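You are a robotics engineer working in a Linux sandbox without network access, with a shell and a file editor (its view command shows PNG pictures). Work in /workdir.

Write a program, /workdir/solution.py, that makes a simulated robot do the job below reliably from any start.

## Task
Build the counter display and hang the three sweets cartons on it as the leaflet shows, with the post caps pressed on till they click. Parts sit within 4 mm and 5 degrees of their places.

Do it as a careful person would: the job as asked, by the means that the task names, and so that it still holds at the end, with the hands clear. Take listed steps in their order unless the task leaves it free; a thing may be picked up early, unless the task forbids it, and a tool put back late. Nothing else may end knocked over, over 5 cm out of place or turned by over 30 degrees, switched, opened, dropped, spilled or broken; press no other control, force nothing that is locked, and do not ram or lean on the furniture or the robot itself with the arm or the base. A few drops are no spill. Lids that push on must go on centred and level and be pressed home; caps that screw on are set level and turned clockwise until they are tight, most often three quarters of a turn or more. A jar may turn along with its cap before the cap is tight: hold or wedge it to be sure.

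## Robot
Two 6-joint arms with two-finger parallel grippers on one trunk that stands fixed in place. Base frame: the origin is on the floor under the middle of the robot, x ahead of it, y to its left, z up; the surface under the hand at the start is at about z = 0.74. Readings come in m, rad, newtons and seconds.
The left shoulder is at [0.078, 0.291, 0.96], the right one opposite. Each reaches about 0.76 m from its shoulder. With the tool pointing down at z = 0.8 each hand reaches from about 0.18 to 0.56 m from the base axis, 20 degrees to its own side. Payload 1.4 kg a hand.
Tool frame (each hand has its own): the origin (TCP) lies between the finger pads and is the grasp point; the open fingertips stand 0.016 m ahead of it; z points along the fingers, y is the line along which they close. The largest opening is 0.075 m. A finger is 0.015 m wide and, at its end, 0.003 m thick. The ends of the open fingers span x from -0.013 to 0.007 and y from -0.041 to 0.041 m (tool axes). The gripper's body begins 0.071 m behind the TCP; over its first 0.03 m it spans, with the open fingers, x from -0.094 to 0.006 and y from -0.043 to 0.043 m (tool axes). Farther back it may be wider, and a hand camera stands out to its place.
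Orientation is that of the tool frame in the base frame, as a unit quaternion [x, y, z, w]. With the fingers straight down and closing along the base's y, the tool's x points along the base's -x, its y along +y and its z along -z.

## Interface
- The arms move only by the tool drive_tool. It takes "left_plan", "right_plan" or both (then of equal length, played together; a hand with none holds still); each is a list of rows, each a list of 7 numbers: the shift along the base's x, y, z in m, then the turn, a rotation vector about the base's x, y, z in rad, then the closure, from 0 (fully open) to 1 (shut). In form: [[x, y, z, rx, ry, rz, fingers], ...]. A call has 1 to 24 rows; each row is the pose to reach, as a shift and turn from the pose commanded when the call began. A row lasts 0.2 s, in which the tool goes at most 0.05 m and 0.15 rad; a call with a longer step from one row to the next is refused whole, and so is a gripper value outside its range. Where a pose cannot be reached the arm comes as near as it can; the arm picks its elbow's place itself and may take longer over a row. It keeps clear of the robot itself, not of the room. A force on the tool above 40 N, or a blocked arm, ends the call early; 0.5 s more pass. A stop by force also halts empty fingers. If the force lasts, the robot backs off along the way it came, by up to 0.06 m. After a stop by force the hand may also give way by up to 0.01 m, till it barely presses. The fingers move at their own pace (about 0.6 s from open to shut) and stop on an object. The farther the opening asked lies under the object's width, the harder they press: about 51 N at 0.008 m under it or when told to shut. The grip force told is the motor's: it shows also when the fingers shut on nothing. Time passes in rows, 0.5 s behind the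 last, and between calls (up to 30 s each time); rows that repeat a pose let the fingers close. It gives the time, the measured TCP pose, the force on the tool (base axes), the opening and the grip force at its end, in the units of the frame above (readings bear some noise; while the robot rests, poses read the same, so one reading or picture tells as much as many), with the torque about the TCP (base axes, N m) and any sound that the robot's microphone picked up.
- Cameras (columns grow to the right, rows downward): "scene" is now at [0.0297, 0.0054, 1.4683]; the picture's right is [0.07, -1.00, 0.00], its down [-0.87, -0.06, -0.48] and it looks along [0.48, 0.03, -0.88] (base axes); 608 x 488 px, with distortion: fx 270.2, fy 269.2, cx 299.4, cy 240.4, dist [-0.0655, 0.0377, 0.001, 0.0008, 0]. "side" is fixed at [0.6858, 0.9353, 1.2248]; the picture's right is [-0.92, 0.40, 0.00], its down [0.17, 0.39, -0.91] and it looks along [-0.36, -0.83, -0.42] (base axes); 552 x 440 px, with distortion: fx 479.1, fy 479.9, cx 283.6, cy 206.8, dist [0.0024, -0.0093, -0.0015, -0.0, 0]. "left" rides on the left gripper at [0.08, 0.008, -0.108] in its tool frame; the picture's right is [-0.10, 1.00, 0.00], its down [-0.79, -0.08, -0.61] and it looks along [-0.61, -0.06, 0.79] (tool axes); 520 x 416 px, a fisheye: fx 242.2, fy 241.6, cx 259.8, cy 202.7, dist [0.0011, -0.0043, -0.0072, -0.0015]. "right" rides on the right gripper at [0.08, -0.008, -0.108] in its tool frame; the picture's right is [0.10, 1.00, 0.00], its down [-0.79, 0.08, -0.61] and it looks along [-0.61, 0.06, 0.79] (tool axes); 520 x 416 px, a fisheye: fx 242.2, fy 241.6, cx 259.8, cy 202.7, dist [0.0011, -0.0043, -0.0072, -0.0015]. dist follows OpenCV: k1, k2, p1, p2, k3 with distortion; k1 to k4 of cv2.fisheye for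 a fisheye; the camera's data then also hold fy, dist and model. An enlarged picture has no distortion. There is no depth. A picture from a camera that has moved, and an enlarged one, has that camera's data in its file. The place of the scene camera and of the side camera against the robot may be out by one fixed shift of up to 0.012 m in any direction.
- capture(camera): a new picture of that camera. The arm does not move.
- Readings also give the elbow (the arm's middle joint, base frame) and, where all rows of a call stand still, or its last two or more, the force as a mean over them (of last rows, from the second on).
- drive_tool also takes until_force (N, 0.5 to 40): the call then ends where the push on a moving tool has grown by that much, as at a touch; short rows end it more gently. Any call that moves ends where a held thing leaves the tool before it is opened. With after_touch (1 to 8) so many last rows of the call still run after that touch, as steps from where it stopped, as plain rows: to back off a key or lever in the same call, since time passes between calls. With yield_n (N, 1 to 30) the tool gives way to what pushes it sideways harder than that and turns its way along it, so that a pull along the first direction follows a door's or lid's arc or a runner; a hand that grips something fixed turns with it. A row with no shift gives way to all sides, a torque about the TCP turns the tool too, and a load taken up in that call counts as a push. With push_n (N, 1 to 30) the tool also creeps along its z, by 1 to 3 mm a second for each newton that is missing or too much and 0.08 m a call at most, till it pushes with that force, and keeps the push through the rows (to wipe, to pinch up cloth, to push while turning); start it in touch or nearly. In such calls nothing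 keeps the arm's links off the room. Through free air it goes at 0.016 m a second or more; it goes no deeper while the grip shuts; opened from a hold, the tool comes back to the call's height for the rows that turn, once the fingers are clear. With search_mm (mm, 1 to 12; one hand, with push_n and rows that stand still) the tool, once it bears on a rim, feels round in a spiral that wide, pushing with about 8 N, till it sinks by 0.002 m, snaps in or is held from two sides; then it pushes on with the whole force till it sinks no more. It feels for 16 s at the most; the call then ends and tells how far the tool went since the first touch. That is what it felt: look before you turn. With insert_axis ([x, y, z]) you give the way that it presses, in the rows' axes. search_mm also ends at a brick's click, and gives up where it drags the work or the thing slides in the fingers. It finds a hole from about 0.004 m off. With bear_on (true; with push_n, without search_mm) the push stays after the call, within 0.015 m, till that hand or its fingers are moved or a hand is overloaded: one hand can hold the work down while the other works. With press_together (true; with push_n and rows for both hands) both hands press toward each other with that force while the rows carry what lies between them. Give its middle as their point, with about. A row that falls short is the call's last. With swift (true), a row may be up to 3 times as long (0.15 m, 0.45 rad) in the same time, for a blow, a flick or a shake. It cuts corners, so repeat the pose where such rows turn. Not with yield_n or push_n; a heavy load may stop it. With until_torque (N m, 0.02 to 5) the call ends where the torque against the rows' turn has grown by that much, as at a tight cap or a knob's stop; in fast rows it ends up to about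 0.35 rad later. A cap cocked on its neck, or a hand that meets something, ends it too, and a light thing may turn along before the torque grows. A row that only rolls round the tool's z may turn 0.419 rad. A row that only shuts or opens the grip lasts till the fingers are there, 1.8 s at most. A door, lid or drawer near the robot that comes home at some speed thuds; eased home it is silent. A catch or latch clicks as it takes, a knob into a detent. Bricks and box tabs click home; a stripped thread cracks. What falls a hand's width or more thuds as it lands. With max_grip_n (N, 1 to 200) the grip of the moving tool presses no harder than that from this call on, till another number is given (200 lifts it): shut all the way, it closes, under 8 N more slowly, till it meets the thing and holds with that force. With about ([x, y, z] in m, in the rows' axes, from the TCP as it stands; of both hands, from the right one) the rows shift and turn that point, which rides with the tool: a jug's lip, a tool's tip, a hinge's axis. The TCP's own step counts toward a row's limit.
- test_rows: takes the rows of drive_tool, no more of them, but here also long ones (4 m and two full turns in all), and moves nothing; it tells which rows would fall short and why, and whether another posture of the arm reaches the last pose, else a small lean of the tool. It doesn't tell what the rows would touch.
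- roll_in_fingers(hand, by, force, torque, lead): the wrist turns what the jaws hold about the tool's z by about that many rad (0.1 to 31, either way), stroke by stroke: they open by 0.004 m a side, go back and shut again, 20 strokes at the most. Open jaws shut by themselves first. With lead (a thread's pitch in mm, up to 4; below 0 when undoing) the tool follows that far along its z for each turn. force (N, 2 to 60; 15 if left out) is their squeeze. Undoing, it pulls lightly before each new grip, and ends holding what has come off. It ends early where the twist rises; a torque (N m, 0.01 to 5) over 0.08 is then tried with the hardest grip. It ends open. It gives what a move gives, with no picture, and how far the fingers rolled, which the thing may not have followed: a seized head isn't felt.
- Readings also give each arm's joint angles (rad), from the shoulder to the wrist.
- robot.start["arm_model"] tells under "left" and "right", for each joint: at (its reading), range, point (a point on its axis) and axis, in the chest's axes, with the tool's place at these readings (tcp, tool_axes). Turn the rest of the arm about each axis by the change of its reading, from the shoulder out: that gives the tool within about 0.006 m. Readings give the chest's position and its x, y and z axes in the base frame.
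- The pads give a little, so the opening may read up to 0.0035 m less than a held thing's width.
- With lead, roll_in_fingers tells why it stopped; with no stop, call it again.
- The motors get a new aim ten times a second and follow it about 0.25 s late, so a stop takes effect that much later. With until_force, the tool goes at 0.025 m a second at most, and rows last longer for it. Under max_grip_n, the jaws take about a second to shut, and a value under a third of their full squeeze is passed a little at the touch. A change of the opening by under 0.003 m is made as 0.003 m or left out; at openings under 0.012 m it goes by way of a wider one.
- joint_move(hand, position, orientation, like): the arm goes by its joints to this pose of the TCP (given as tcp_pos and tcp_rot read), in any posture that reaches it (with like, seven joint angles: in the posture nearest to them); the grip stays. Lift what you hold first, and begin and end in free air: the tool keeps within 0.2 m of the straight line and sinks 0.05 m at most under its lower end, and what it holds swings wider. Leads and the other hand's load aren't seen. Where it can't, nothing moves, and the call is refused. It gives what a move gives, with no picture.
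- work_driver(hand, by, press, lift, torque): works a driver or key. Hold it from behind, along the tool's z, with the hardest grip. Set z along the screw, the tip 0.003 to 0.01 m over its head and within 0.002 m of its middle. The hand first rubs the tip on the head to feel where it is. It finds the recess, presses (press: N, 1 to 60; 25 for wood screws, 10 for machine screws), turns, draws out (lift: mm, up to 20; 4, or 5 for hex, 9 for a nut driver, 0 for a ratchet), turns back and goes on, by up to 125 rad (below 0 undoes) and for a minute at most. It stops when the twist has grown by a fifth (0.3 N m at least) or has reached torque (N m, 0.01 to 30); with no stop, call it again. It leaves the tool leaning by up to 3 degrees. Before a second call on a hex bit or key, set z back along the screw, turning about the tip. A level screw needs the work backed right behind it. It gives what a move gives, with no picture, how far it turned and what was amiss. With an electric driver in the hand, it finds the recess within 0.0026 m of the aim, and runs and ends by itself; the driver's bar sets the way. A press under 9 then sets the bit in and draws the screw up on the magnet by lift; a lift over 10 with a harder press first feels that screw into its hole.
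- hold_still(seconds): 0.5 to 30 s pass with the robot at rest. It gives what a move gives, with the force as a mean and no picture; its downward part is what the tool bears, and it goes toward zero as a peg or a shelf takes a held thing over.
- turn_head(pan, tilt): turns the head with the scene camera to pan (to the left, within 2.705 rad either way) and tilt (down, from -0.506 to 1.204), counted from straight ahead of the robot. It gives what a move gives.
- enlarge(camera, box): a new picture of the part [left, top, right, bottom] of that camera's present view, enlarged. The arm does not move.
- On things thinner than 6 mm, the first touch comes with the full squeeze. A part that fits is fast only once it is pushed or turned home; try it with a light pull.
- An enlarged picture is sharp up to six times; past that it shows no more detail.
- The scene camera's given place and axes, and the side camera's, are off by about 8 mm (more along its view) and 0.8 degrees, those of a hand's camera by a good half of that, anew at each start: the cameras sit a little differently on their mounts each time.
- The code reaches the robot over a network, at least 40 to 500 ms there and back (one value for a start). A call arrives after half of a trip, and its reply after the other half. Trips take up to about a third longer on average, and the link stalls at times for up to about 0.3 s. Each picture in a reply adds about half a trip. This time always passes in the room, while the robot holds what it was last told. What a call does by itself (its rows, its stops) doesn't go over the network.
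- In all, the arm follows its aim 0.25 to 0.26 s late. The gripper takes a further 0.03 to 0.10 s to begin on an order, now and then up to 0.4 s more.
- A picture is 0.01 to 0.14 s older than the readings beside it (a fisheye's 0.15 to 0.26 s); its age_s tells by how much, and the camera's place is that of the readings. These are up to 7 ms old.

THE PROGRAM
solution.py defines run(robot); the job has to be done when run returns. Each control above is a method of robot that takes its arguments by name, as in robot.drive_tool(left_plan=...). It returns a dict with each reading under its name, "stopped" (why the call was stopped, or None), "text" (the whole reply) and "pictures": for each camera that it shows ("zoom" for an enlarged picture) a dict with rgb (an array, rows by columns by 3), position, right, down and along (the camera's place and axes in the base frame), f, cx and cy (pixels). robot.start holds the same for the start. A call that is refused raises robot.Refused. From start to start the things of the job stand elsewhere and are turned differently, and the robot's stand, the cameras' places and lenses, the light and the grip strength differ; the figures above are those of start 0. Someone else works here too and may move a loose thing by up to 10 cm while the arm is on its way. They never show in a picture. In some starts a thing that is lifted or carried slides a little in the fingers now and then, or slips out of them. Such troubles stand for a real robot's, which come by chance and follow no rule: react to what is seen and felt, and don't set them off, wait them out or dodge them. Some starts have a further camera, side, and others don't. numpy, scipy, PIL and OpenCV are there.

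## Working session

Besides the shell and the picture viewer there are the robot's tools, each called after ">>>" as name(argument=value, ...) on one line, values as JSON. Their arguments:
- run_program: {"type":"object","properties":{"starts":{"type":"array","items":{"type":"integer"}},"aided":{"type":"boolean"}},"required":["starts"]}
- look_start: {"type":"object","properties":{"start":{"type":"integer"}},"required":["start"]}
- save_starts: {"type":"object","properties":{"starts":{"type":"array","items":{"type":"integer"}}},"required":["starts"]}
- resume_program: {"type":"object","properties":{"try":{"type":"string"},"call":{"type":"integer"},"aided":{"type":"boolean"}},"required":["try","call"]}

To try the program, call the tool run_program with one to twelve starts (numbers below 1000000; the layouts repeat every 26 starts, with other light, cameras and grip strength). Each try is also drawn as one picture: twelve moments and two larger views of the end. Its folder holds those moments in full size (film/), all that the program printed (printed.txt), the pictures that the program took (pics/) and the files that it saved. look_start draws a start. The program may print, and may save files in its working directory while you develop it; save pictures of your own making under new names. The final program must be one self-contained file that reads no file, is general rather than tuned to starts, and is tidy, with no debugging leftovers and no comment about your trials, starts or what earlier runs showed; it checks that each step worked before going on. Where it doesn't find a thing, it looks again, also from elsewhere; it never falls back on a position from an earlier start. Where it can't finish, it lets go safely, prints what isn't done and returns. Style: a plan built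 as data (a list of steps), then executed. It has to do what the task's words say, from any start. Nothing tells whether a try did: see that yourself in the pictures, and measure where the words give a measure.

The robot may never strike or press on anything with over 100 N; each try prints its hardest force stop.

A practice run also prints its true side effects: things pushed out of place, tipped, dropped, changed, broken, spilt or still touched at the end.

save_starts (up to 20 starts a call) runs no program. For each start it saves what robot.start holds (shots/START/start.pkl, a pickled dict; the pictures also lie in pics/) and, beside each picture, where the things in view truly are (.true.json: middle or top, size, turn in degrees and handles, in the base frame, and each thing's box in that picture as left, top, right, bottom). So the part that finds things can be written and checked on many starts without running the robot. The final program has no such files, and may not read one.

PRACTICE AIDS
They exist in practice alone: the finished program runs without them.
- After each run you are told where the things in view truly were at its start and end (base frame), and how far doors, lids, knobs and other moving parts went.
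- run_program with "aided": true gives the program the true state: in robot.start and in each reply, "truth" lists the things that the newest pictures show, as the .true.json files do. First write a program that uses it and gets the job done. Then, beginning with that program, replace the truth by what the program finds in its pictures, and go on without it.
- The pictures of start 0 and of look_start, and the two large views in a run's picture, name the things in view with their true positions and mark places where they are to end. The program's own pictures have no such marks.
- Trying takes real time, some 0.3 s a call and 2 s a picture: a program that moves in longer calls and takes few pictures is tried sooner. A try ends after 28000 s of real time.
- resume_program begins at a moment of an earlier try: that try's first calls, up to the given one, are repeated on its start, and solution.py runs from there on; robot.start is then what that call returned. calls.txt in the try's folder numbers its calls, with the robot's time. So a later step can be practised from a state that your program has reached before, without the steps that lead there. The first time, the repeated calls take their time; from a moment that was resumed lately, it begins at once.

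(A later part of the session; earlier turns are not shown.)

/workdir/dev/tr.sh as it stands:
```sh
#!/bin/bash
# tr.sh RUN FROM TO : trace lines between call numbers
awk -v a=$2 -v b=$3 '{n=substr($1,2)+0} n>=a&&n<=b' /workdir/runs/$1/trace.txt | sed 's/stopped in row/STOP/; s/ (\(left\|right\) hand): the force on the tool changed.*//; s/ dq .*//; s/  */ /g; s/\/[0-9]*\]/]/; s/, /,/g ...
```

```bash
cd /workdir; wc -l runs/028_start306/trace.txt; dev/tr.sh 028_start306 20 120 230 | grep -v miss | head -90
```

```text
576 runs/028_start306/trace.txt
[22 33] look010 r m0.66/146 cam[-3.2 -0.1 -2.3 -1.6 2.2 2.0]
[23 35] MEM 246
[24 35] look011 r m0.68/179 cam[-1.6 -2.5 -0.4 -0.1 -0.3 0.0]
[26 37] look012 r m0.59/169 cam[0.5 -1.0 0.7 0.6 -0.1 -0.3]
[28 41] look013 r m0.63/200 cam[1.8 3.2 1.8 0.0 0.2 -0.1]
[29 46] found red carton [-186.0,-125.0,48.0] ERR[-0.2,0.0,0.3] yaw-0 tilt 0/0 v0.73 m0.52(t0) v0.73 m0.52(t0) v0.73 m0.52(t0)
[29 46] found yellow carton [-45.0,-406.0,48.0] ERR[0.1,-0.3,-0.1] yaw0 tilt 0/0 v0.57 m0.60(t0) v0.57 m0.60(t0) v0.58 m0.60(t0)
[29 46] found pink carton [58.0,-412.0,48.0] ERR[0.1,-0.1,0.1] yaw-2 tilt 0/0 v0.83 m0.48(t0) v0.83 m0.48(t0) v0.82 m0.47(t0)
[29 46] way round 0.00 -0.50 1.00 
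[29 46] found cap [-107.0,-16.0,8.0] ERR[0.3,0.1,-0.3] yaw1 tilt 0/0 v0.94 m0.66(t0) v0.94 m0.66(t0) v0.94 m0.65(t0)
[29 46] way round 0.00 0.00 0.00 
[29 46] found cap [-170.0,-380.0,8.0] ERR[-0.1,-0.1,-0.1] yaw-1 tilt 0/0 v0.87 m0.69(t0) v0.87 m0.69(t0) v0.87 m0.69(t0)
[29 46] STATE 0 call 29
[30 46] MEM 280
[30 46] leg post 0.8 right at [-5.0,0.0,127.0] z [0.97,0.0,-0.26] w24 -> socket 0 [25.0,120.0,10.0]
[34 64] look019 r m0.69/318 cam[-2.3 0.1 5.7 0.1 0.6 0.0] | post q0.73 d[0.3 -0.1 0.1 -0.0 0.0 -0.1] ERR[0.3,-0.1,0.1] yaw-0 tilt 0/0
[35 68] drive right 6 {'until_force': 12} F [-0.8,-0.9,0.0] w 0.037 0.1 
[37 70] drive right 1 {'max_grip_n': 50.0} F [-0.5,0.1,-0.1] w 0.0237 51.0 
[41 72] look020 r m0.57/259 cam[0.5 -1.9 -0.3 -0.2 0.2 0.1] | post q0.33 d[-13.8 0.2 -1.4 -0.5 -1.5 -0.4] ERR[-1.3,1.3,78.3] yaw-0 tilt 1/7
[44 72] look021 r m0.68/247 cam[0.0 -0.5 -0.5 -0.1 0.2 -0.0] | post q0.57 d[-7.8 -0.8 0.5 0.6 -6.4 -0.1] ERR[-9.4,0.5,79.4] yaw-0 tilt 7/7
[44 72] slots -0.08
[44 72] leg post 1.1 right at [18.0,1.0,207.0] z [0.92,0.01,-0.39] w24 -> socket 0 [25.0,120.0,10.0]
[45 75] drive right 14 {} F [1.5,1.0,1.6] w 0.0226 50.9 STOP 6 (right hand): the force on the tool passed its limit at 40 N (the readings are from after the stop); the commanded pose is now the measured one
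[45 75] TROUBLE the right arm did not get through: STOP 6 (right hand): the force on the tool passed its limit at 40 N (the readings are from after the stop); the commanded pose is now the measured one 
[46 75] gone red carton
[46 75] gone cap
[54 75] found red carton [-182.0,-61.0,48.0] ERR[0.4,-0.1,-0.1] yaw-0 tilt 0/0 v0.81 m0.63(t0) v0.81 m0.63(t0) v0.81 m0.63(t0)
[54 75] way round 0.00 0.00 0.00 
[54 75] found cap [-106.0,51.0,8.0] ERR[0.7,-0.2,-0.4] yaw1 tilt 0/0 v0.96 m0.61(t0) v0.96 m0.64(t5) v0.97 m0.62(t3)
[54 75] leg post 2.3 right at [18.0,1.0,207.0] z [0.92,0.01,-0.39] w24 -> socket 0 [25.0,120.0,10.0]
[55 81] MEM 310
[55 81] TROUBLE the right arm did not get through: None 
[56 81] gone red carton
[56 81] gone yellow carton
[56 81] gone pink carton
[56 81] gone cap
[64 81] found red carton [-252.0,136.0,39.0] ERR[1.7,2.5,-8.9] yaw-0 tilt 1/0 v0.56 m0.60(t1) v0.56 m0.61(t1) v0.56 m0.60(t1)
[64 81] found yellow carton None 
[64 81] found pink carton None 
[64 81] way round 0.00 -0.50 0.50 
[64 81] found cap [-226.0,-121.0,8.0] ERR[-0.1,-0.0,-0.4] yaw-0 tilt 0/0 v0.91 m0.60(t0) v0.90 m0.61(t1) v0.90 m0.61(t3)
[64 81] leg post 3.5 right at [18.0,1.0,207.0] z [0.92,0.01,-0.39] w24 -> socket 0 [25.0,120.0,10.0]
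[65 87] TROUBLE the right arm did not get through: None 
[73 87] found yellow carton None 
[73 87] found pink carton None 
[74 87] leg post 4.4 right at [18.0,1.0,207.0] z [0.92,0.01,-0.39] w24 -> socket 1 [25.0,-120.0,10.0]
[79 92] look026 r m0.30/365 cam[1.3 -0.9 -0.4 0.1 0.0 0.1] | post q0.75 d[11.1 -1.9 -6.8 -0.7 -5.6 -1.1] ERR[1.5,-1.6,-1.6] yaw-4 tilt 5/5 | foot q0.01 d[-0.1 -0.0 -0.0 0.0 -0.0 -0.0] ERR[70.0,-266.0,0.0] yaw-3 tilt 0/0
[86 96] look027 r m0.26/446 cam[1.2 -0.5 -0.2 -0.1 -0.0 0.0] | post q0.74 d[-0.0 -0.1 0.0 0.0 0.0 -0.8] ERR[0.9,-1.3,-1.1] yaw-5 tilt 0/0 | foot q0.04 d[-0.3 -0.2 -0.2 -0.0 0.0 0.1] ERR[70.0,-266.0,0.0] yaw-3 tilt 0/0
[89 101] probe 8.1
[90 102] drive right 3 {'until_force': 10} F [0.6,-0.1,-0.9] w 0.0223 51.0 
[91 104] entered -4.3 short 0
[95 106] look028 r m0.25/142 cam[-1.0 0.9 2.3 -0.3 -0.3 -0.0] | post q0.37 d[-3.8 0.2 -0.3 0.0 -1.4 0.3] ERR[6.2,-0.8,9.7] yaw-4 tilt 1/0
[95 106] leg post 0.8 right at [-5.0,0.0,127.0] z [0.97,0.0,-0.26] w24 -> socket 0 [25.0,120.0,10.0]
[99 111] look029 r m0.21/292 cam[0.6 -0.4 0.6 -0.1 0.1 -0.2] | post q0.34 d[-2.8 0.5 -0.3 -0.1 -1.1 0.9] ERR[3.4,-0.3,9.3] yaw-3 tilt 3/0
[100 114] drive right 7 {'until_force': 12} F [-0.6,1.1,-0.1] w 0.0374 0.0 
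[103 117] drive right 1 {'max_grip_n': 50.0} F [-0.3,1.3,1.1] w 0.0236 50.8 
[107 120] look030 r m0.31/259 cam[0.8 -0.6 -0.9 0.3 0.0 -0.1] | post q0.65 d[-1.8 -0.6 -8.5 0.3 2.4 0.5] ERR[0.9,-1.0,-0.8] yaw-1 tilt 1/1
[107 120] leg post 0.4 right at [-3.0,1.0,136.0] z [0.98,-0.01,-0.22] w24 -> socket 0 [25.0,120.0,10.0]
[111 122] look031 r m0.52/162 cam[1.4 -1.0 0.1 0.1 0.1 -0.2] | post q0.62 d[0.1 -0.1 -0.1 -0.3 0.1 0.1] ERR[2.8,-0.3,-2.1] yaw-0 tilt 2/2 | foot qnan d[0.0 0.0 0.0 0.0 0.0 0.0] ERR[67.0,-309.0,0.0] yaw-5 tilt 0/0
[117 127] look032 r m0.40/203 cam[0.2 -0.2 -0.7 0.4 0.2 0.0] | post q0.61 d[0.0 -0.1 0.0 0.0 0.0 -0.4] ERR[1.3,0.9,-2.9] yaw-0 tilt 0/1 | foot qnan d[-0.2 0.2 -0.2 -0.0 0.0 0.0] ERR[67.0,-309.0,0.0] yaw-5 tilt 0/0
[119 130] probe 12.8
[120 131] drive right 3 {'until_force': 10} F [-0.2,1.0,-1.2] w 0.0236 51.5 
[120 131] entered 1.1 short 0
```

```bash
cd /workdir; sed -n 1,330p src/c_planning.py
```

```text
from b_shapes import *  # DEV


# ---------------------------------------------------------------- grasps

@dataclass
class Grasps:
    """Ways to hold a part, as parallel arrays."""
    tool: np.ndarray    # the tool's pose in the part's frame
    width: np.ndarray
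    force: np.ndarray
    cost: np.ndarray
    hand: np.ndarray    # index into HANDS
    leeway: np.ndarray  # how much of the safety margins may be used up, once the grasp has been taken

    def __getitem__(self, i):
        return Grasps(*(a[i] for a in vars(self).values()))

    def __len__(self):
        return len(self.cost)

    def some(self, count, rng):
        """At most count of them: half are the cheapest, the others are drawn by lot."""
        order = np.argsort(self.cost)
        rng.shuffle(order[count // 2:])
        return self[order[:count]]

    def also(self, other):
        return Grasps(*(np.concatenate(pair) for pair in zip(vars(self).values(), vars(other).values())))

    @property
    def skew(self):
        """The angle between the pads and the faces of the part that they hold."""
        return np.arccos(np.abs(self.tool[..., :3, 1]).max(-1).clip(0, 1))

    def plus(self, cost):
        """Those that have a finite further cost, with that added."""
        return replace(self, cost=self.cost + cost)[np.isfinite(self.cost + cost)]


def pinches(point, axis, width, force, cost=0.0, depth=8, step=15, tilt=0):
    """Grasps that close along axis with the pads' middle at point, from all sides and either way round."""
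    first = np.roll(axis, 1)
    frames = [rot(axis, a * DEG) @ np.array([np.cross(s * axis, first), s * axis, first]).T
              for a in range(0, 360, step) for s in (1, -1)]
    return [(at(*point) @ turn(Y, tilt) @ pose(R=R) @ at(-1, 0, -depth), width * MM, force, cost) for R in frames]


TEETH = [(s * y, width, cost) for s in (1, -1) for y, width, cost in ((35, 49, 0), (97.25, 33.5, 4))]    # of the notched pegboard


def by_the_tips(T, width, force, cost):
    """A grasp of a panel, drawn back so that the fingertips end just short of the far face, on which it may be lying."""
    side = np.sign(T[0, 2])
    beyond = (side * apply(T, np.array(rect((-5, 7), span(width / MM / 2 + 10), 16)) * MM)[:, 0]).max() / MM - 2.3
    return at(-side * beyond, 0, 0.6) @ T, width, force, cost + 1.5


def panel_pinches(height):
    rows = [p for y in (0, 30, -30, 60, -60) for p in pinches((0, y, height - 14), X, 6, 50, abs(y) / 100)]
    if height < 75:
        for y, tilt in [*itertools.product((0, 30, -30), (0, 7, -7, 14, -14)), *[(y, 0) for y in (55, -55, 80, -80)]]:
            width = height * np.cos(tilt * DEG) + 6 * abs(np.sin(tilt * DEG))
            rows += [p for p in pinches((0, y, height / 2), Z, width, 25, abs(y) / 60 + abs(tilt) / 20, depth=2, tilt=tilt)
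                     if abs(p[0][1, 2]) < 0.55]
    else:
        for (y, width, cost), lean, half in itertools.product(TEETH, range(-90, 91, 10), (0, 180)):
            R = rot(Z, half * DEG) @ rot(Y, -lean * DEG) @ DOWN
            edge = ((-3 if half else 3, y, 77.8), (-7, 0, -13)) if lean > 0 else ((0, y, 77.8), (5 if lean else -1, 0, -16))
            rows.append((at(*edge[0], R=R) @ at(*edge[1]), width * MM, 50, cost + abs(lean - 80) / 60))
    return rows + [by_the_tips(*row) for row in rows if abs(row[0][0, 2]) > 0.7 and abs(row[0][0, 1]) < 0.01]


def hook_pinches():
    """By the peg, best at a slant from which the hand's camera still sees the hook's plate, or by the top."""
    by_peg = [(at(z=-30) @ turn(X, roll) @ T, width, force, cost + abs(roll) / 40 + 3 * ramp(T[0, 2], 0.68, 0.45))
              for x in (-22, -29, -36) for roll in (0, 30, -30, 60, -60, 90)
              for T, width, force, cost in pinches((x, 0, -0.5), Y, 4, 50, -(x + 22) / 30, depth=7, step=15 if roll else 5)]
    return by_peg + pinches((0, 0, -5), X, 13.4, 50, 0.3, step=10)


PINCHES = {
    "post": lambda: [p for z in range(25, 230, 20) for axis, width, cost in ((Y, 24, 0), (X, 20, 1))
                     for p in pinches((0, 0, z), axis, width, 50, cost + abs(z - 125) / 100, depth=5)],
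    "plain": lambda: panel_pinches(70),
    "notched": lambda: panel_pinches(85),
    "sign": lambda: panel_pinches(50),
    "hook": hook_pinches,
    "cap": lambda: [p for z in (7.5, 9.5, 11) for axis, width in ((Y, 29), (X, 25))
                    for p in pinches((0, 0, z), axis, width, 30, z / 15 - 0.5, depth=10, step=10)],
    "carton": lambda: [p for z in (22, 38) for x in (0, 8, -8) for p in pinches((x, 0, z), Y, 52, 12, abs(x) / 30, depth=6, step=10)]
    + [p for p in pinches((0, 0, 36), X, 34, 12, 0.5, depth=6, step=10)]
    + [p for p in pinches((0, 0, 90), X, 3, 15, 1.0, depth=8) if p[0][2, 2] < -0.7],
}


# Blocks (mm) within the parts that the fingers can close on: the axes to close along, the skew (degrees) and force they bear.
BLOCKS = {
    "post": [((span(10), span(12), (50, 200)), (0, 1), 15, 50)],
    "plain": [((span(3), span(80), (0, 70)), (0, 2, 2), 15, 30)],
    "notched": [((span(3), span(110), (0, 75)), (0,), 10, 50), *[((span(3), span(24.5, y), (77, 85)), (1,), 8, 50) for y in (35, -35)]],
    "sign": [((span(3), span(80), (0, 50)), (0, 2, 2), 15, 30)],
    "hook": [(((-6.7, -3.7), span(10), (-40, 0)), (0, 1), 15, 30), ((span(6.7), span(10), (-17, 4)), (0, 1), 25, 30),
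             (((-50, -10), span(2), span(2, -30)), (1, 2), 45, 50)],
    "cap": [((span(12.5), span(14.5), (0, 15)), (0, 1, 0, 1, 2), 40, 20)],
    "carton": [((span(17), span(26), (0, 52)), (0, 1, 1), 28, 12), ((span(1.5), span(24), (68, 96)), (0,), 15, 15)],
}


def random_grasps(kind, rng, n):
    """Grasps anywhere on the part's blocks and from any side, also askew."""
    blocks = [(np.array(size).T * MM, np.eye(3)[k], skew, force) for size, axes, skew, force in BLOCKS[kind] for k in axes]
    pick = rng.integers(len(blocks), size=n)
    size, axis, skew, force = (np.array(a)[pick] for a in zip(*blocks))
    skew = skew * DEG * rng.random(n)
    extent = size[:, 1] - size[:, 0]
    shift = (extent - 6 * MM).clip(0) * rng.uniform(-0.5, 0.5, (n, 3)) * (1 - axis)
    y = rng.choice([-1, 1], (n, 1)) * unit(axis + np.tan(skew)[:, None] * unit(np.cross(axis, rng.normal(size=(n, 3)))))
    z = unit(np.cross(y, rng.normal(size=(n, 3))))
    tool = pose(size.mean(1) + shift, np.stack([np.cross(y, z), y, z], -1)) @ pose(rng.uniform([-3, 0, -12], [1, 0, -5], (n, 3)) * MM)
    width = np.minimum((np.abs(y) * extent).sum(1), (extent * axis).sum(1) / np.cos(skew) + 0.015 * np.tan(skew))
    cost = 2 + 5 * skew + norm(size.mean(1) + shift - SHAPES[kind].centre, axis=1) / SHAPES[kind].radius
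    return Grasps(tool, width, force, cost, rng.integers(2, size=n), 0 * cost)[width < OPEN - 4 * MM]


def hand_gap(T, width, planes):
    return np.min([gap(shape, poses, planes) for shape, poses in hand_bodies(T, width)], axis=0)


def lowest(bodies):
    """The height of the lowest point of shapes at their poses."""
    return np.min([(T[..., 2, :3] @ shape.corners.T).min(-1) + T[..., 2, 3] - shape.pad for shape, T in bodies], axis=0)


def fitting(kind, grasps):
    """Those grasps in which nothing but the pads touches the part."""
    return grasps[hand_gap(grasps.tool, grasps.width + 4 * MM, SHAPES[kind].planes) > 0.5 * MM]


def all_grasps(kind):
    tool, width, force, cost = (np.array(a * 2) for a in zip(*PINCHES[kind]()))
    return fitting(kind, Grasps(tool, width, force, cost, np.arange(len(cost)) // (len(cost) // 2), 0 * cost))


def fingertip_presses(point):
    """Tool poses with the lowest corner of the shut fingertips on a point (mm), the steepest being the cheapest."""
    lean, heading, roll = (a.ravel() for a in np.meshgrid(range(0, 61, 10), range(0, 360, 20), range(0, 360, 45)))
    R = rot(Z, heading * DEG) @ rot(Y, lean * DEG) @ rot(Z, roll * DEG) @ DOWN
    tips = np.array(rect((-5, 7), span(3), 16)) * MM
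    weight = np.exp(-R[:, 2] @ tips.T / MM)
    tool = at(*point) @ pose(R=R) @ pose(-weight @ tips / weight.sum(1, keepdims=True))
    fit = R[:, 2, 0] < np.sin(35 * DEG)
    tool, cost = np.tile(tool[fit], (2, 1, 1)), np.tile(lean[fit] / 30, 2)
    return Grasps(tool, 0 * cost, 0 * cost, cost, np.arange(len(cost)) // fit.sum(), 0 * cost)


def opening(width):
    return np.clip(width + 0.013, 0.016, OPEN)


# ---------------------------------------------------------------- parts and their seats

@dataclass
class Seat:
    """A place where a part stays by itself, with the way out of it as shifts (mm) from there."""
    name: str
    pose: np.ndarray
    way: tuple
    cost: float = 0.0
    mates: tuple = ()   # the seats of the parts that make this one
    mouth: float = 0    # how far (mm) above the seat the part first meets a rim that it has to pass

    def poses(self):
        leaning = self.pose @ HOOK_LEAN if self.way == HOOK_WAY else self.pose
        return [self.pose] + [at(*shift) @ leaning for shift in self.way]


@dataclass(eq=False)
class Part:
    name: str
    kind: str
    pose: np.ndarray
    seat: Seat = None
    colour: str = None
    clicked: bool = False
    belief: float = 0.0     # how strongly the pictures have shown that it is the way round that its pose says
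    missed: tuple = ()      # the spots at which a close look did not find it
    last: np.ndarray = None     # where its middle was when it got lost

    @property
    def shape(self):
        return SHAPES[self.kind]

    @property
    def middle(self):
        return apply(self.pose, self.shape.centre)

    def lay(self, T, seat=None):
        self.pose, self.seat = T, seat or resting(T)

    def lose(self):
        self.last, self.pose, self.seat, self.belief = self.middle, None, None, 0.0


def up(*heights):
    return tuple((0, 0, z) for z in heights)


# A hook goes on with its top leaning toward the board, so that its lip is sure to pass behind.
HOOK_WAY, HOOK_LEAN = ((0, 0, 26), (-12, 0, 32)), at(0.8, 0, -17) @ turn(Y, 4.5) @ at(z=17)
PEG_WAY = ((0, 0, 7), (-12, 0, 7), (-22, 0, 12), (-42, 0, 12))
SEAT_LIST = [
    Seat("mat", at(), ()),
    *[Seat(f"holder {i}", at(x, y, 0), up(50), mouth=30) for i, (x, y) in enumerate(HOLDERS)],
    *[Seat(f"rack {kind}", at(x, RACK_Y, 0), up(37), mouth=17) for kind, x in RACKS.items()],
    *[Seat(f"rail {i}", at(0, y, RAIL_TOP), HOOK_WAY, mouth=17) for i, y in enumerate(RAIL_Y)],
    *[Seat(f"socket {i}", at(POST_X, s * POST_Y, 10), up(50), mates=("mat",), mouth=35) for i, s in enumerate((1, -1))],
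    *[Seat(f"grooves {kind}", at(POST_X, 0, z), up(POST_TOP + 12 - z), mates=("socket 0", "socket 1"), mouth=POST_TOP - z)
      for kind, z in (("plain", 45), ("notched", 115), ("sign", 200))],
    *[Seat(f"notch {i}", at(POST_X, y, 192), HOOK_WAY, mates=("grooves notched",), mouth=17) for i, y in enumerate(NOTCHES)],
    *[Seat(f"top {i}", at(POST_X, s * POST_Y, POST_TOP - 8), up(20), mates=(f"socket {i}",), mouth=8) for i, s in enumerate((1, -1))],
    *[Seat(f"peg {i}", at(POST_X - 37, y, 76), PEG_WAY, mates=(f"notch {i}",)) for i, y in enumerate(NOTCHES)],
]
SEATS = {seat.name: seat for seat in SEAT_LIST}


def resting(T, cost=0.0):
    return Seat("table", T, up(35), cost)


def dropped(shape, xy, R):
    """Poses with the shape's middle over xy, lowered until it touches the table, the mat or what is fixed on it."""
    T = pose(np.c_[xy, np.zeros(len(xy))], R) @ pose(-shape.centre)
    P = apply(T, np.vstack([shape.corners, shape.points[::3]]))
    floor = np.full(P.shape[:2], TABLE_Z * MM)
    for hull in MAT.hulls + STANDS.hulls + FOOT.hulls:
        low, high = hull.min(0), hull.max(0)
        if (xy.min(0) - shape.radius < high[:2]).all() and (xy.max(0) + shape.radius > low[:2]).all():
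            floor = np.maximum(floor, np.where(((P[..., :2] > low[:2]) & (P[..., :2] < high[:2])).all(-1), high[2], -1))
    T[:, 2, 3] += (floor - P[..., 2]).max(1)
    return T


def half_turn(axis, z=0):
    return at(z=z) @ turn(axis, 180) @ at(z=-z)


SAME = {kind: [np.eye(4), half_turn(Z)] for kind in SHAPES}
SAME["hook"] = [np.eye(4)]
SAME["post"] += [half_turn(X, 125), half_turn(Y, 125)]
TURNED_OVER = {"cap": half_turn(X, 7.6), "sign": half_turn(X, 25)}
TELLING_SIDE = {"hook": Y, "cap": Z}
SET_DOWN = {"cap": [at(), at(z=12.5) @ turn(Y, 90) @ at(z=-7.5), at(z=14.5) @ turn(X, 90) @ at(z=-7.5)],
            "carton": [at(), at(z=17) @ turn(Y, 90) @ at(z=-40)]}
TAKES = {"foot": ("mat",), "post": ("holder", "socket"), "hook": ("rail", "notch"), "cap": ("top",), "carton": ("peg",),
         **{kind: (f"rack {kind}", f"grooves {kind}") for kind in RACKS}}
LANE = Shape(solid(box((-250, 0), span(50), (-60, 150))), spacing=1000)


def same_pose(part, A, B, shift, angle):
    """Whether two poses put the part, or the part turned so that it looks the same, in one place."""
    centre = pose(part.shape.centre)
    steps = np.array([step_between(A @ same @ centre, B @ centre) for same in SAME[part.kind]])
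    return ((norm(steps[:, :3], axis=1) < shift) & (norm(steps[:, 3:], axis=1) < angle)).any()


def variants(kind, seat):
    """The seat for each way round that the part may sit in it. A panel may be let go a little above its end."""
    drops = (0, 14, 24) if seat.name.startswith("grooves") else (0,)
    return [replace(seat, pose=at(z=d) @ seat.pose @ same, way=tuple((x, y, z - d) for x, y, z in seat.way), cost=seat.cost + d / 20, mouth=seat.mouth - d)
            for d in drops for same in SAME[kind]]


# ---------------------------------------------------------------- what an arm can do

class Arm:
    """An arm's true kinematics in the kit frame, as far as the pictures have shown them."""

    def __init__(self, name, kit):
        self.name, self.side = name, 1 if name == "left" else -1
        self.shoulder = pose([0.06, 0.3 * self.side, 0.96])
        self.base = inv(kit) @ self.shoulder
        self.offset = np.zeros(6)

    def solve(self, T):
        return joints_for(self.side, inv(self.base) @ T)

    def frames(self, q):
        return [self.base @ F for F in links(self.side, q)]

    def slack(self, q):
        """How far joint angles stay from their limits and from the straight elbow."""
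        read = q - self.offset
        room = np.minimum(read - JOINT_LOW, JOINT_HIGH - read)
        room[..., 2] = np.minimum((np.minimum(q, read)[..., 2] - FORE_ANGLE - 0.1) / 2, 2.6 - read[..., 2])
        return room.min(-1)

    def bodies(self, q, width):
        F = self.frames(q)
        return list(zip(LIMBS, F)) + hand_bodies(F[-1], width)

    def gap(self, q, width, planes, load=None):
        """Clearance at each posture q; load: a held shape and its pose in the tool's frame."""
        bodies = self.bodies(q, width)[1:]
        if load:
            bodies.append((load[0], bodies[3][1] @ load[1]))
        with_shoulder = np.concatenate([planes, planes_of([(LIMBS[0], self.base)])])
        told = self.shoulder @ np.array(links(self.side, q - self.offset))
        return np.min([gap(shape, T, with_shoulder if k > 1 else planes) for k, (shape, T) in enumerate(bodies)]
                      + [gap(shape, T, GUARD.planes) for shape, T in [(LIMBS[3], told[3]), *hand_bodies(told[-1], width)]], axis=0)


# ---------------------------------------------------------------- choosing grasps

REGRASP = 3.0
LEAST_SLACK = 0.03
BACK_SHIFTS = [rot(Y, a * DEG) @ (-Z * d * MM) for a, d in ((0, 45), (35, 45), (-35, 45), (0, 75), (70, 45), (0, 30), (-70, 45))]


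def poses_of(seats):
    return np.array([seat.pose for seat in seats]).reshape(-1, 4, 4)


def hopeful(costs, count):
    """The indices of the lowest finite costs."""
    return np.argsort(costs)[:min(np.isfinite(costs).sum(), count)]


@dataclass
class Leg:
```

```bash
cd /workdir; cat src/b_shapes.py
```

```text
from a_geometry import *  # DEV


# ---------------------------------------------------------------- shapes

FACES, GROUP = 12, 16
FAR = 0.04
BATCH = 250     # poses or points that are worked on at once, to spare memory


class Shape:
    """Edges to look for, convex solids that hide and obstruct, and surface points that must stay clear."""

    def __init__(self, *pieces, spacing=10, pad=0):
        edges = [e for edges, _ in pieces for e in edges]
        self.edges = np.array([e[:2] for e in edges], float).reshape(-1, 2, 3) * MM
        self.radii = np.array([e[2] if len(e) > 2 else 0 for e in edges]) * MM
        hulls = [ConvexHull(np.array(v, float) * MM) for _, solids in pieces for v in solids]
        self.planes = np.array([self._planes(h) for h in hulls]).reshape(-1, FACES, 4)
        self.corners = np.vstack([h.points for h in hulls] or [self.edges.reshape(-1, 3)])
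        self.hulls = [h.points for h in hulls]
        self.centre = (self.corners.min(0) + self.corners.max(0)) / 2
        self.radius = norm(self.corners - self.centre, axis=1).max()
        self.pad = pad * MM
        if hulls:
            groups = np.array(self._groups(np.vstack([self._skin(h, spacing * MM) for h in hulls])))
            self.points = groups.reshape(-1, 3)
            self.groups = np.ascontiguousarray(np.insert(groups, 3, 1, axis=2).transpose(0, 2, 1), np.float32)
            self.middles = self.groups.mean(2)
            self.spreads = norm(self.groups - self.middles[..., None], axis=1).max(1)

    def bare(self):
        """The same shape with no edges to look for."""
        other = copy.copy(self)
        other.edges, other.radii = self.edges[:0], self.radii[:0]
        return other

    @staticmethod
    def _planes(hull):
        bounds = np.vstack([np.c_[np.eye(3), -hull.max_bound], np.c_[-np.eye(3), hull.min_bound]])
        planes = np.unique(hull.equations.round(6) + 0.0, axis=0)
        extra = [b for b in bounds if (planes[:, :3] @ b[:3]).max() < 0.999]
        return np.resize(np.vstack([planes, *extra]), (FACES, 4))

    @staticmethod
    def _skin(hull, spacing):
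        found = []
        for a, b, c in hull.points[hull.simplices]:
            for u in np.linspace(0, 1, int(max(norm(b - a), norm(c - a)) / spacing * 2) + 2):
                found.append(np.linspace(a + u * (b - a), a + u * (c - a), int(u * norm(c - b) / spacing * 2) + 2))
        found = np.vstack(found)
        depth = np.sort(found @ Shape._planes(hull)[:, :3].T + Shape._planes(hull)[:, 3], axis=1)
        found = found[np.argsort(-(depth > -1e-6).sum(1), kind="stable")]
        return np.vstack([hull.points, found[np.unique((found / spacing).round(), axis=0, return_index=True)[1]]])

    @staticmethod
    def _groups(points):
        if len(points) <= GROUP:
            return [np.resize(points, (GROUP, 3))]
        points = points[np.argsort(points[:, np.ptp(points, axis=0).argmax()])]
        half = GROUP * max(1, round(len(points) / GROUP / 2))
        return Shape._groups(points[:half]) + Shape._groups(points[half:])


def loop(P):
    return [(P[i - 1], P[i]) for i in range(len(P))]


def prism(A, B):
    return loop(A) + loop(B) + list(zip(A, B)), [list(A) + list(B)]


def rect(x, y, z):
    return [(x[0], y[0], z), (x[1], y[0], z), (x[1], y[1], z), (x[0], y[1], z)]


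def box(x, y, z):
    return prism(rect(x, y, z[0]), rect(x, y, z[1]))


def plate(x, outline):
    return prism(*[[(face, y, z) for y, z in outline] for face in x])


def rounded(edges, radius):
    """The outlines of rods along these edges, which lie to either side as seen from the camera."""
    return [(a, b, s * radius) for a, b in edges for s in (1, -1)]


def span(half, middle=0):
    return middle - half, middle + half


def lines(piece):
    return piece[0], []


def solid(piece):
    return [], piece[1]


def planes_of(bodies):
    """The solids of (shape, pose) pairs as planes in the outer frame."""
    return np.concatenate([np.zeros((0, FACES, 4))] + [shape.planes @ inv(T) for shape, T in bodies])


def gap(shape, T, planes):
    """For each of the poses T, how far the shape stays from the solids; at most FAR."""
    out = np.full(len(T), FAR)
    if not len(planes) or not len(T):
        return out
    if len(T) > 2 * BATCH:
        return np.concatenate([gap(shape, some, planes) for some in np.array_split(T, len(T) // BATCH)])
    planes, T = planes.astype(np.float32), T.astype(np.float32)
    centres = T @ np.append(shape.centre, 1).astype(np.float32)
    s, i = np.nonzero((np.swapaxes(planes, 0, 1) @ centres.T).max(0) < FAR + shape.radius + shape.pad)
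    local = planes[s] @ T[i]
    g, k = np.nonzero((shape.middles @ local.transpose(1, 2, 0)).max(0) < FAR / 2 + shape.spreads[:, None] + shape.pad)
    distances = np.ascontiguousarray(np.swapaxes(local[k] @ shape.groups[g], 0, 1))
    np.minimum.at(out, i[k], distances.max(0).min(1) - shape.pad)
    return out


def hidden(P, eye, planes, skin=0.0004):
    """Which points have a solid between them and the eye."""
    if len(P) > 2 * BATCH:
        return np.concatenate([hidden(some, eye, planes, skin) for some in np.array_split(P, len(P) // BATCH)])
    at_eye = planes @ np.append(eye, 1)
    outside = at_eye.max(1) + 2 * min(skin, 0) > 0
    planes, at_eye = planes[outside], at_eye[outside]
    height = (planes[..., :3] @ P.T + planes[..., 3:] + skin).astype(np.float32)
    rise = at_eye[..., None].astype(np.float32) + skin - height
    t = -height / np.where(np.abs(rise) < 1e-9, 1e-9, rise)
    return (np.where(rise < 0, t, 0).max(1).clip(0) < np.where(rise >= 0, t, 1).min(1).clip(None, 1)).any(0)


# ---------------------------------------------------------------- the robot's shape

OPEN = 0.075
HAND_SIGHT = np.array([-0.61, 0, 0.79])


def finger(s, z, x, thick, **kw):
    return Shape(solid(prism(*[rect((x[i], 7), (0, s * thick[i]), z[i]) for i in (0, 1)])), **kw)


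FINGERS = {s: [finger(s, (16, -15), (-5, -34), (3, 10), spacing=3.5),
               finger(s, (-15, -62), (-34, -100), (10, 29), spacing=9, pad=0.5)] for s in (1, -1)}
PADS = Shape(solid(box((-7, 7), span(0.5), (-15, 16))), spacing=2)      # the space midway between the pads
PALM = Shape(solid(box((-94, 7), span(43), (-85, -62))), solid(box((-90, -12), span(31), (-190, -85))),
             solid(box((-15, 75), span(14), (-131, -117))), solid(box((71, 105), span(23), (-140, -104))), spacing=12, pad=3)
LIMBS = [Shape(solid(box(*size)), spacing=28, pad=8) for size in (
    (span(45, 10), span(48), (-110, 40)), (span(42), span(46), (-40, 305)),
    ((-10, 250), span(38), (18, 98)), ((-35, 100), span(38), (-108, 38)))]


def hand_bodies(T, width):
    """The hand's shapes with their poses, for tool poses T and openings."""
    shift = np.asarray(width)[..., None] * Y / 2
    return [(PALM, T)] + [(shape, T @ pose(s * shift)) for s in (1, -1) for shape in FINGERS[s]]


TRUNK = Shape(solid(box((-80, 138), span(455), (795, 848))), solid(box((-65, 15), span(40), (848, 1400))),
              solid(box((-70, 70), span(70), (1400, 1520))))
# The arms refuse to come nearer to the trunk than this, going by their own readings.
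GUARD = Shape(solid(prism(*[[(x, y, z) for x, z in ((-100, 775), (148, 775), (160, 787), (160, 858), (148, 870), (-100, 870))]
                            for y in span(478)])), solid(box((-65, 40), span(65), (848, 1400))), spacing=2000)


# ---------------------------------------------------------------- the kit

TABLE_Z, MAT_Z = -9, 749
POST_X, POST_Y, POST_TOP = 25, 120, 260
FIRST_SLOT, SLOT_PITCH, SLOTS = 45, 20, 9
NOTCHES = (70, 0, -70)
HOLDERS = ((95, -230), (95, -320))
RACK_Y, RACKS = 315, {"sign": -120, "plain": -30, "notched": 60}
RAIL_Y, RAIL_TOP = (-220, -290, -360), 50
MAT_X, MAT_Y = (-210, 150), span(450)

TABLE_X, TABLE_Y = (-255, 470), (-630, 560)
MAT = Shape(box(MAT_X, MAT_Y, (TABLE_Z + 0.5, 0)), spacing=1000)
STANDS = Shape(*[box(span(21.5, x), span(23.5, y), (0, 30)) for x, y in HOLDERS],
               *[box((x + s * 4, x + s * 11.7), span(70, RACK_Y), (0, 17.5)) for x in RACKS.values() for s in (-1, 1)],
               box(span(3), span(95, RAIL_Y[1]), (0, RAIL_TOP)), spacing=1000)
FOOT = Shape(box(span(64.7), span(149.8), (2.3, 9.8)),
             *[box(span(13.8, POST_X), span(15.8, s * POST_Y), (9.8, 45)) for s in (-1, 1)], spacing=1000)
TABLE = Shape(solid(box((-250, 600), (-600, 1500), (-60, TABLE_Z))), spacing=2000)
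ROOM = Shape(solid(prism(rect((165, 420), (40, 520), TABLE_Z), rect((260, 420), (40, 520), 270))),
             solid(box((170, 500), (480, 1200), (TABLE_Z, 150))), solid(box((-40, 170), (540, 1200), (TABLE_Z, 10))),
             solid(box((480, 600), span(1500), (-100, 1500))), spacing=2000)


def slots():
    return [(loop([(x, -2.5, z - 5.5), (x, 2.5, z - 5.5), (x, 2.5, z + 5.5), (x, -2.5, z + 5.5)]), [])
            for x in (-10.1, 10.1) for z in FIRST_SLOT + SLOT_PITCH * np.arange(SLOTS)]


def notched_board():
    top = [(-114, 85)]
    for y in sorted(NOTCHES):
        top += [(y - 12.5, 85), (y - 10.5, 81), (y - 10.5, 77), (y + 10.5, 77), (y + 10.5, 81), (y + 12.5, 85)]
    top.append((114, 85))
    teeth = [solid(plate(span(3), t)) for t in ([(-114, 77)] + top[:4], top[4:10], top[10:16], top[16:] + [(114, 77)])]
    return Shape(lines(plate(span(3), [(-114, 0)] + top + [(114, 0)])), solid(box(span(3), span(114), (0, 77))), *teeth)


def carton():
    tab = [(-26, 65), (-26, 89), (-19, 96), (19, 96), (26, 89), (26, 65)]
    hole = [(-12, 71), (-12, 80), (0, 88), (12, 80), (12, 71)]
    frame = ([(-26, 65), (-26, 71), (26, 71), (26, 65)], [(-26, 88), (-26, 89), (-19, 96), (19, 96), (26, 89), (26, 88)],
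             *[[(s * 26, 71), (s * 26, 88), (s * 12, 88), (s * 12, 71)] for s in (1, -1)])
    return Shape(box(span(17), span(26), (0, 50)), prism(rect(span(17), span(26), 50), rect(span(1.5), span(26), 65.5)),
                 lines(plate(span(1.5), tab)), lines(plate(span(1.5), hole)), *[solid(plate(span(1.5), f)) for f in frame])


def hook():
    def rod(a, b):
        ring = [2 * np.array([0, np.cos(t), np.sin(t)]) for t in np.arange(4) * np.pi / 2]
        return rounded([(a, b)], 2), [[end + r for end in (a, b) for r in ring]]

    root, knee, tip = np.array([[-6.7, 0, -30], [-52.8, 0, -30], [-59.4, 0, -24.8]])
    end = tip + 2.05 * rot(unit(tip - knee), np.arange(8) * np.pi / 4) @ Y
    return Shape(box((-6.7, -3.7), span(10), (-40, 0)), box(span(6.7), span(10), (0, 4)), box((3.7, 6.7), span(10), (-17, 0)),
                 rod(root, knee), rod(knee, tip), (loop(end), []), spacing=5)


def cap():
    crown = rounded(loop(rect(span(10.2), span(12.2), 13)), 2)
    mouth = loop(rect(span(10.3), span(12.3), 0))
    return Shape(box(span(12.35), span(14.35), (0, 8)), (crown + mouth, []), solid(box(span(12.5), span(14.5), (8, 13.2))),
                 solid(prism(rect(span(12.5), span(14.5), 13.2), rect(span(10.6), span(12.6), 15.2))), spacing=6)


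SHAPES = {
    "foot": FOOT,
    "post": Shape(box((-10, -3.4), span(12), (0, 250)), box((3.4, 10), span(12), (0, 250)),
                  solid(box(span(4), span(5), (0, 250))), *slots()),
    "plain": Shape(box(span(3), span(114), (0, 70))),
    "notched": notched_board(),
    "sign": Shape(box(span(3), span(114), (0, 50))),
    "hook": hook(),
    "cap": cap(),
    "carton": carton(),
}
```

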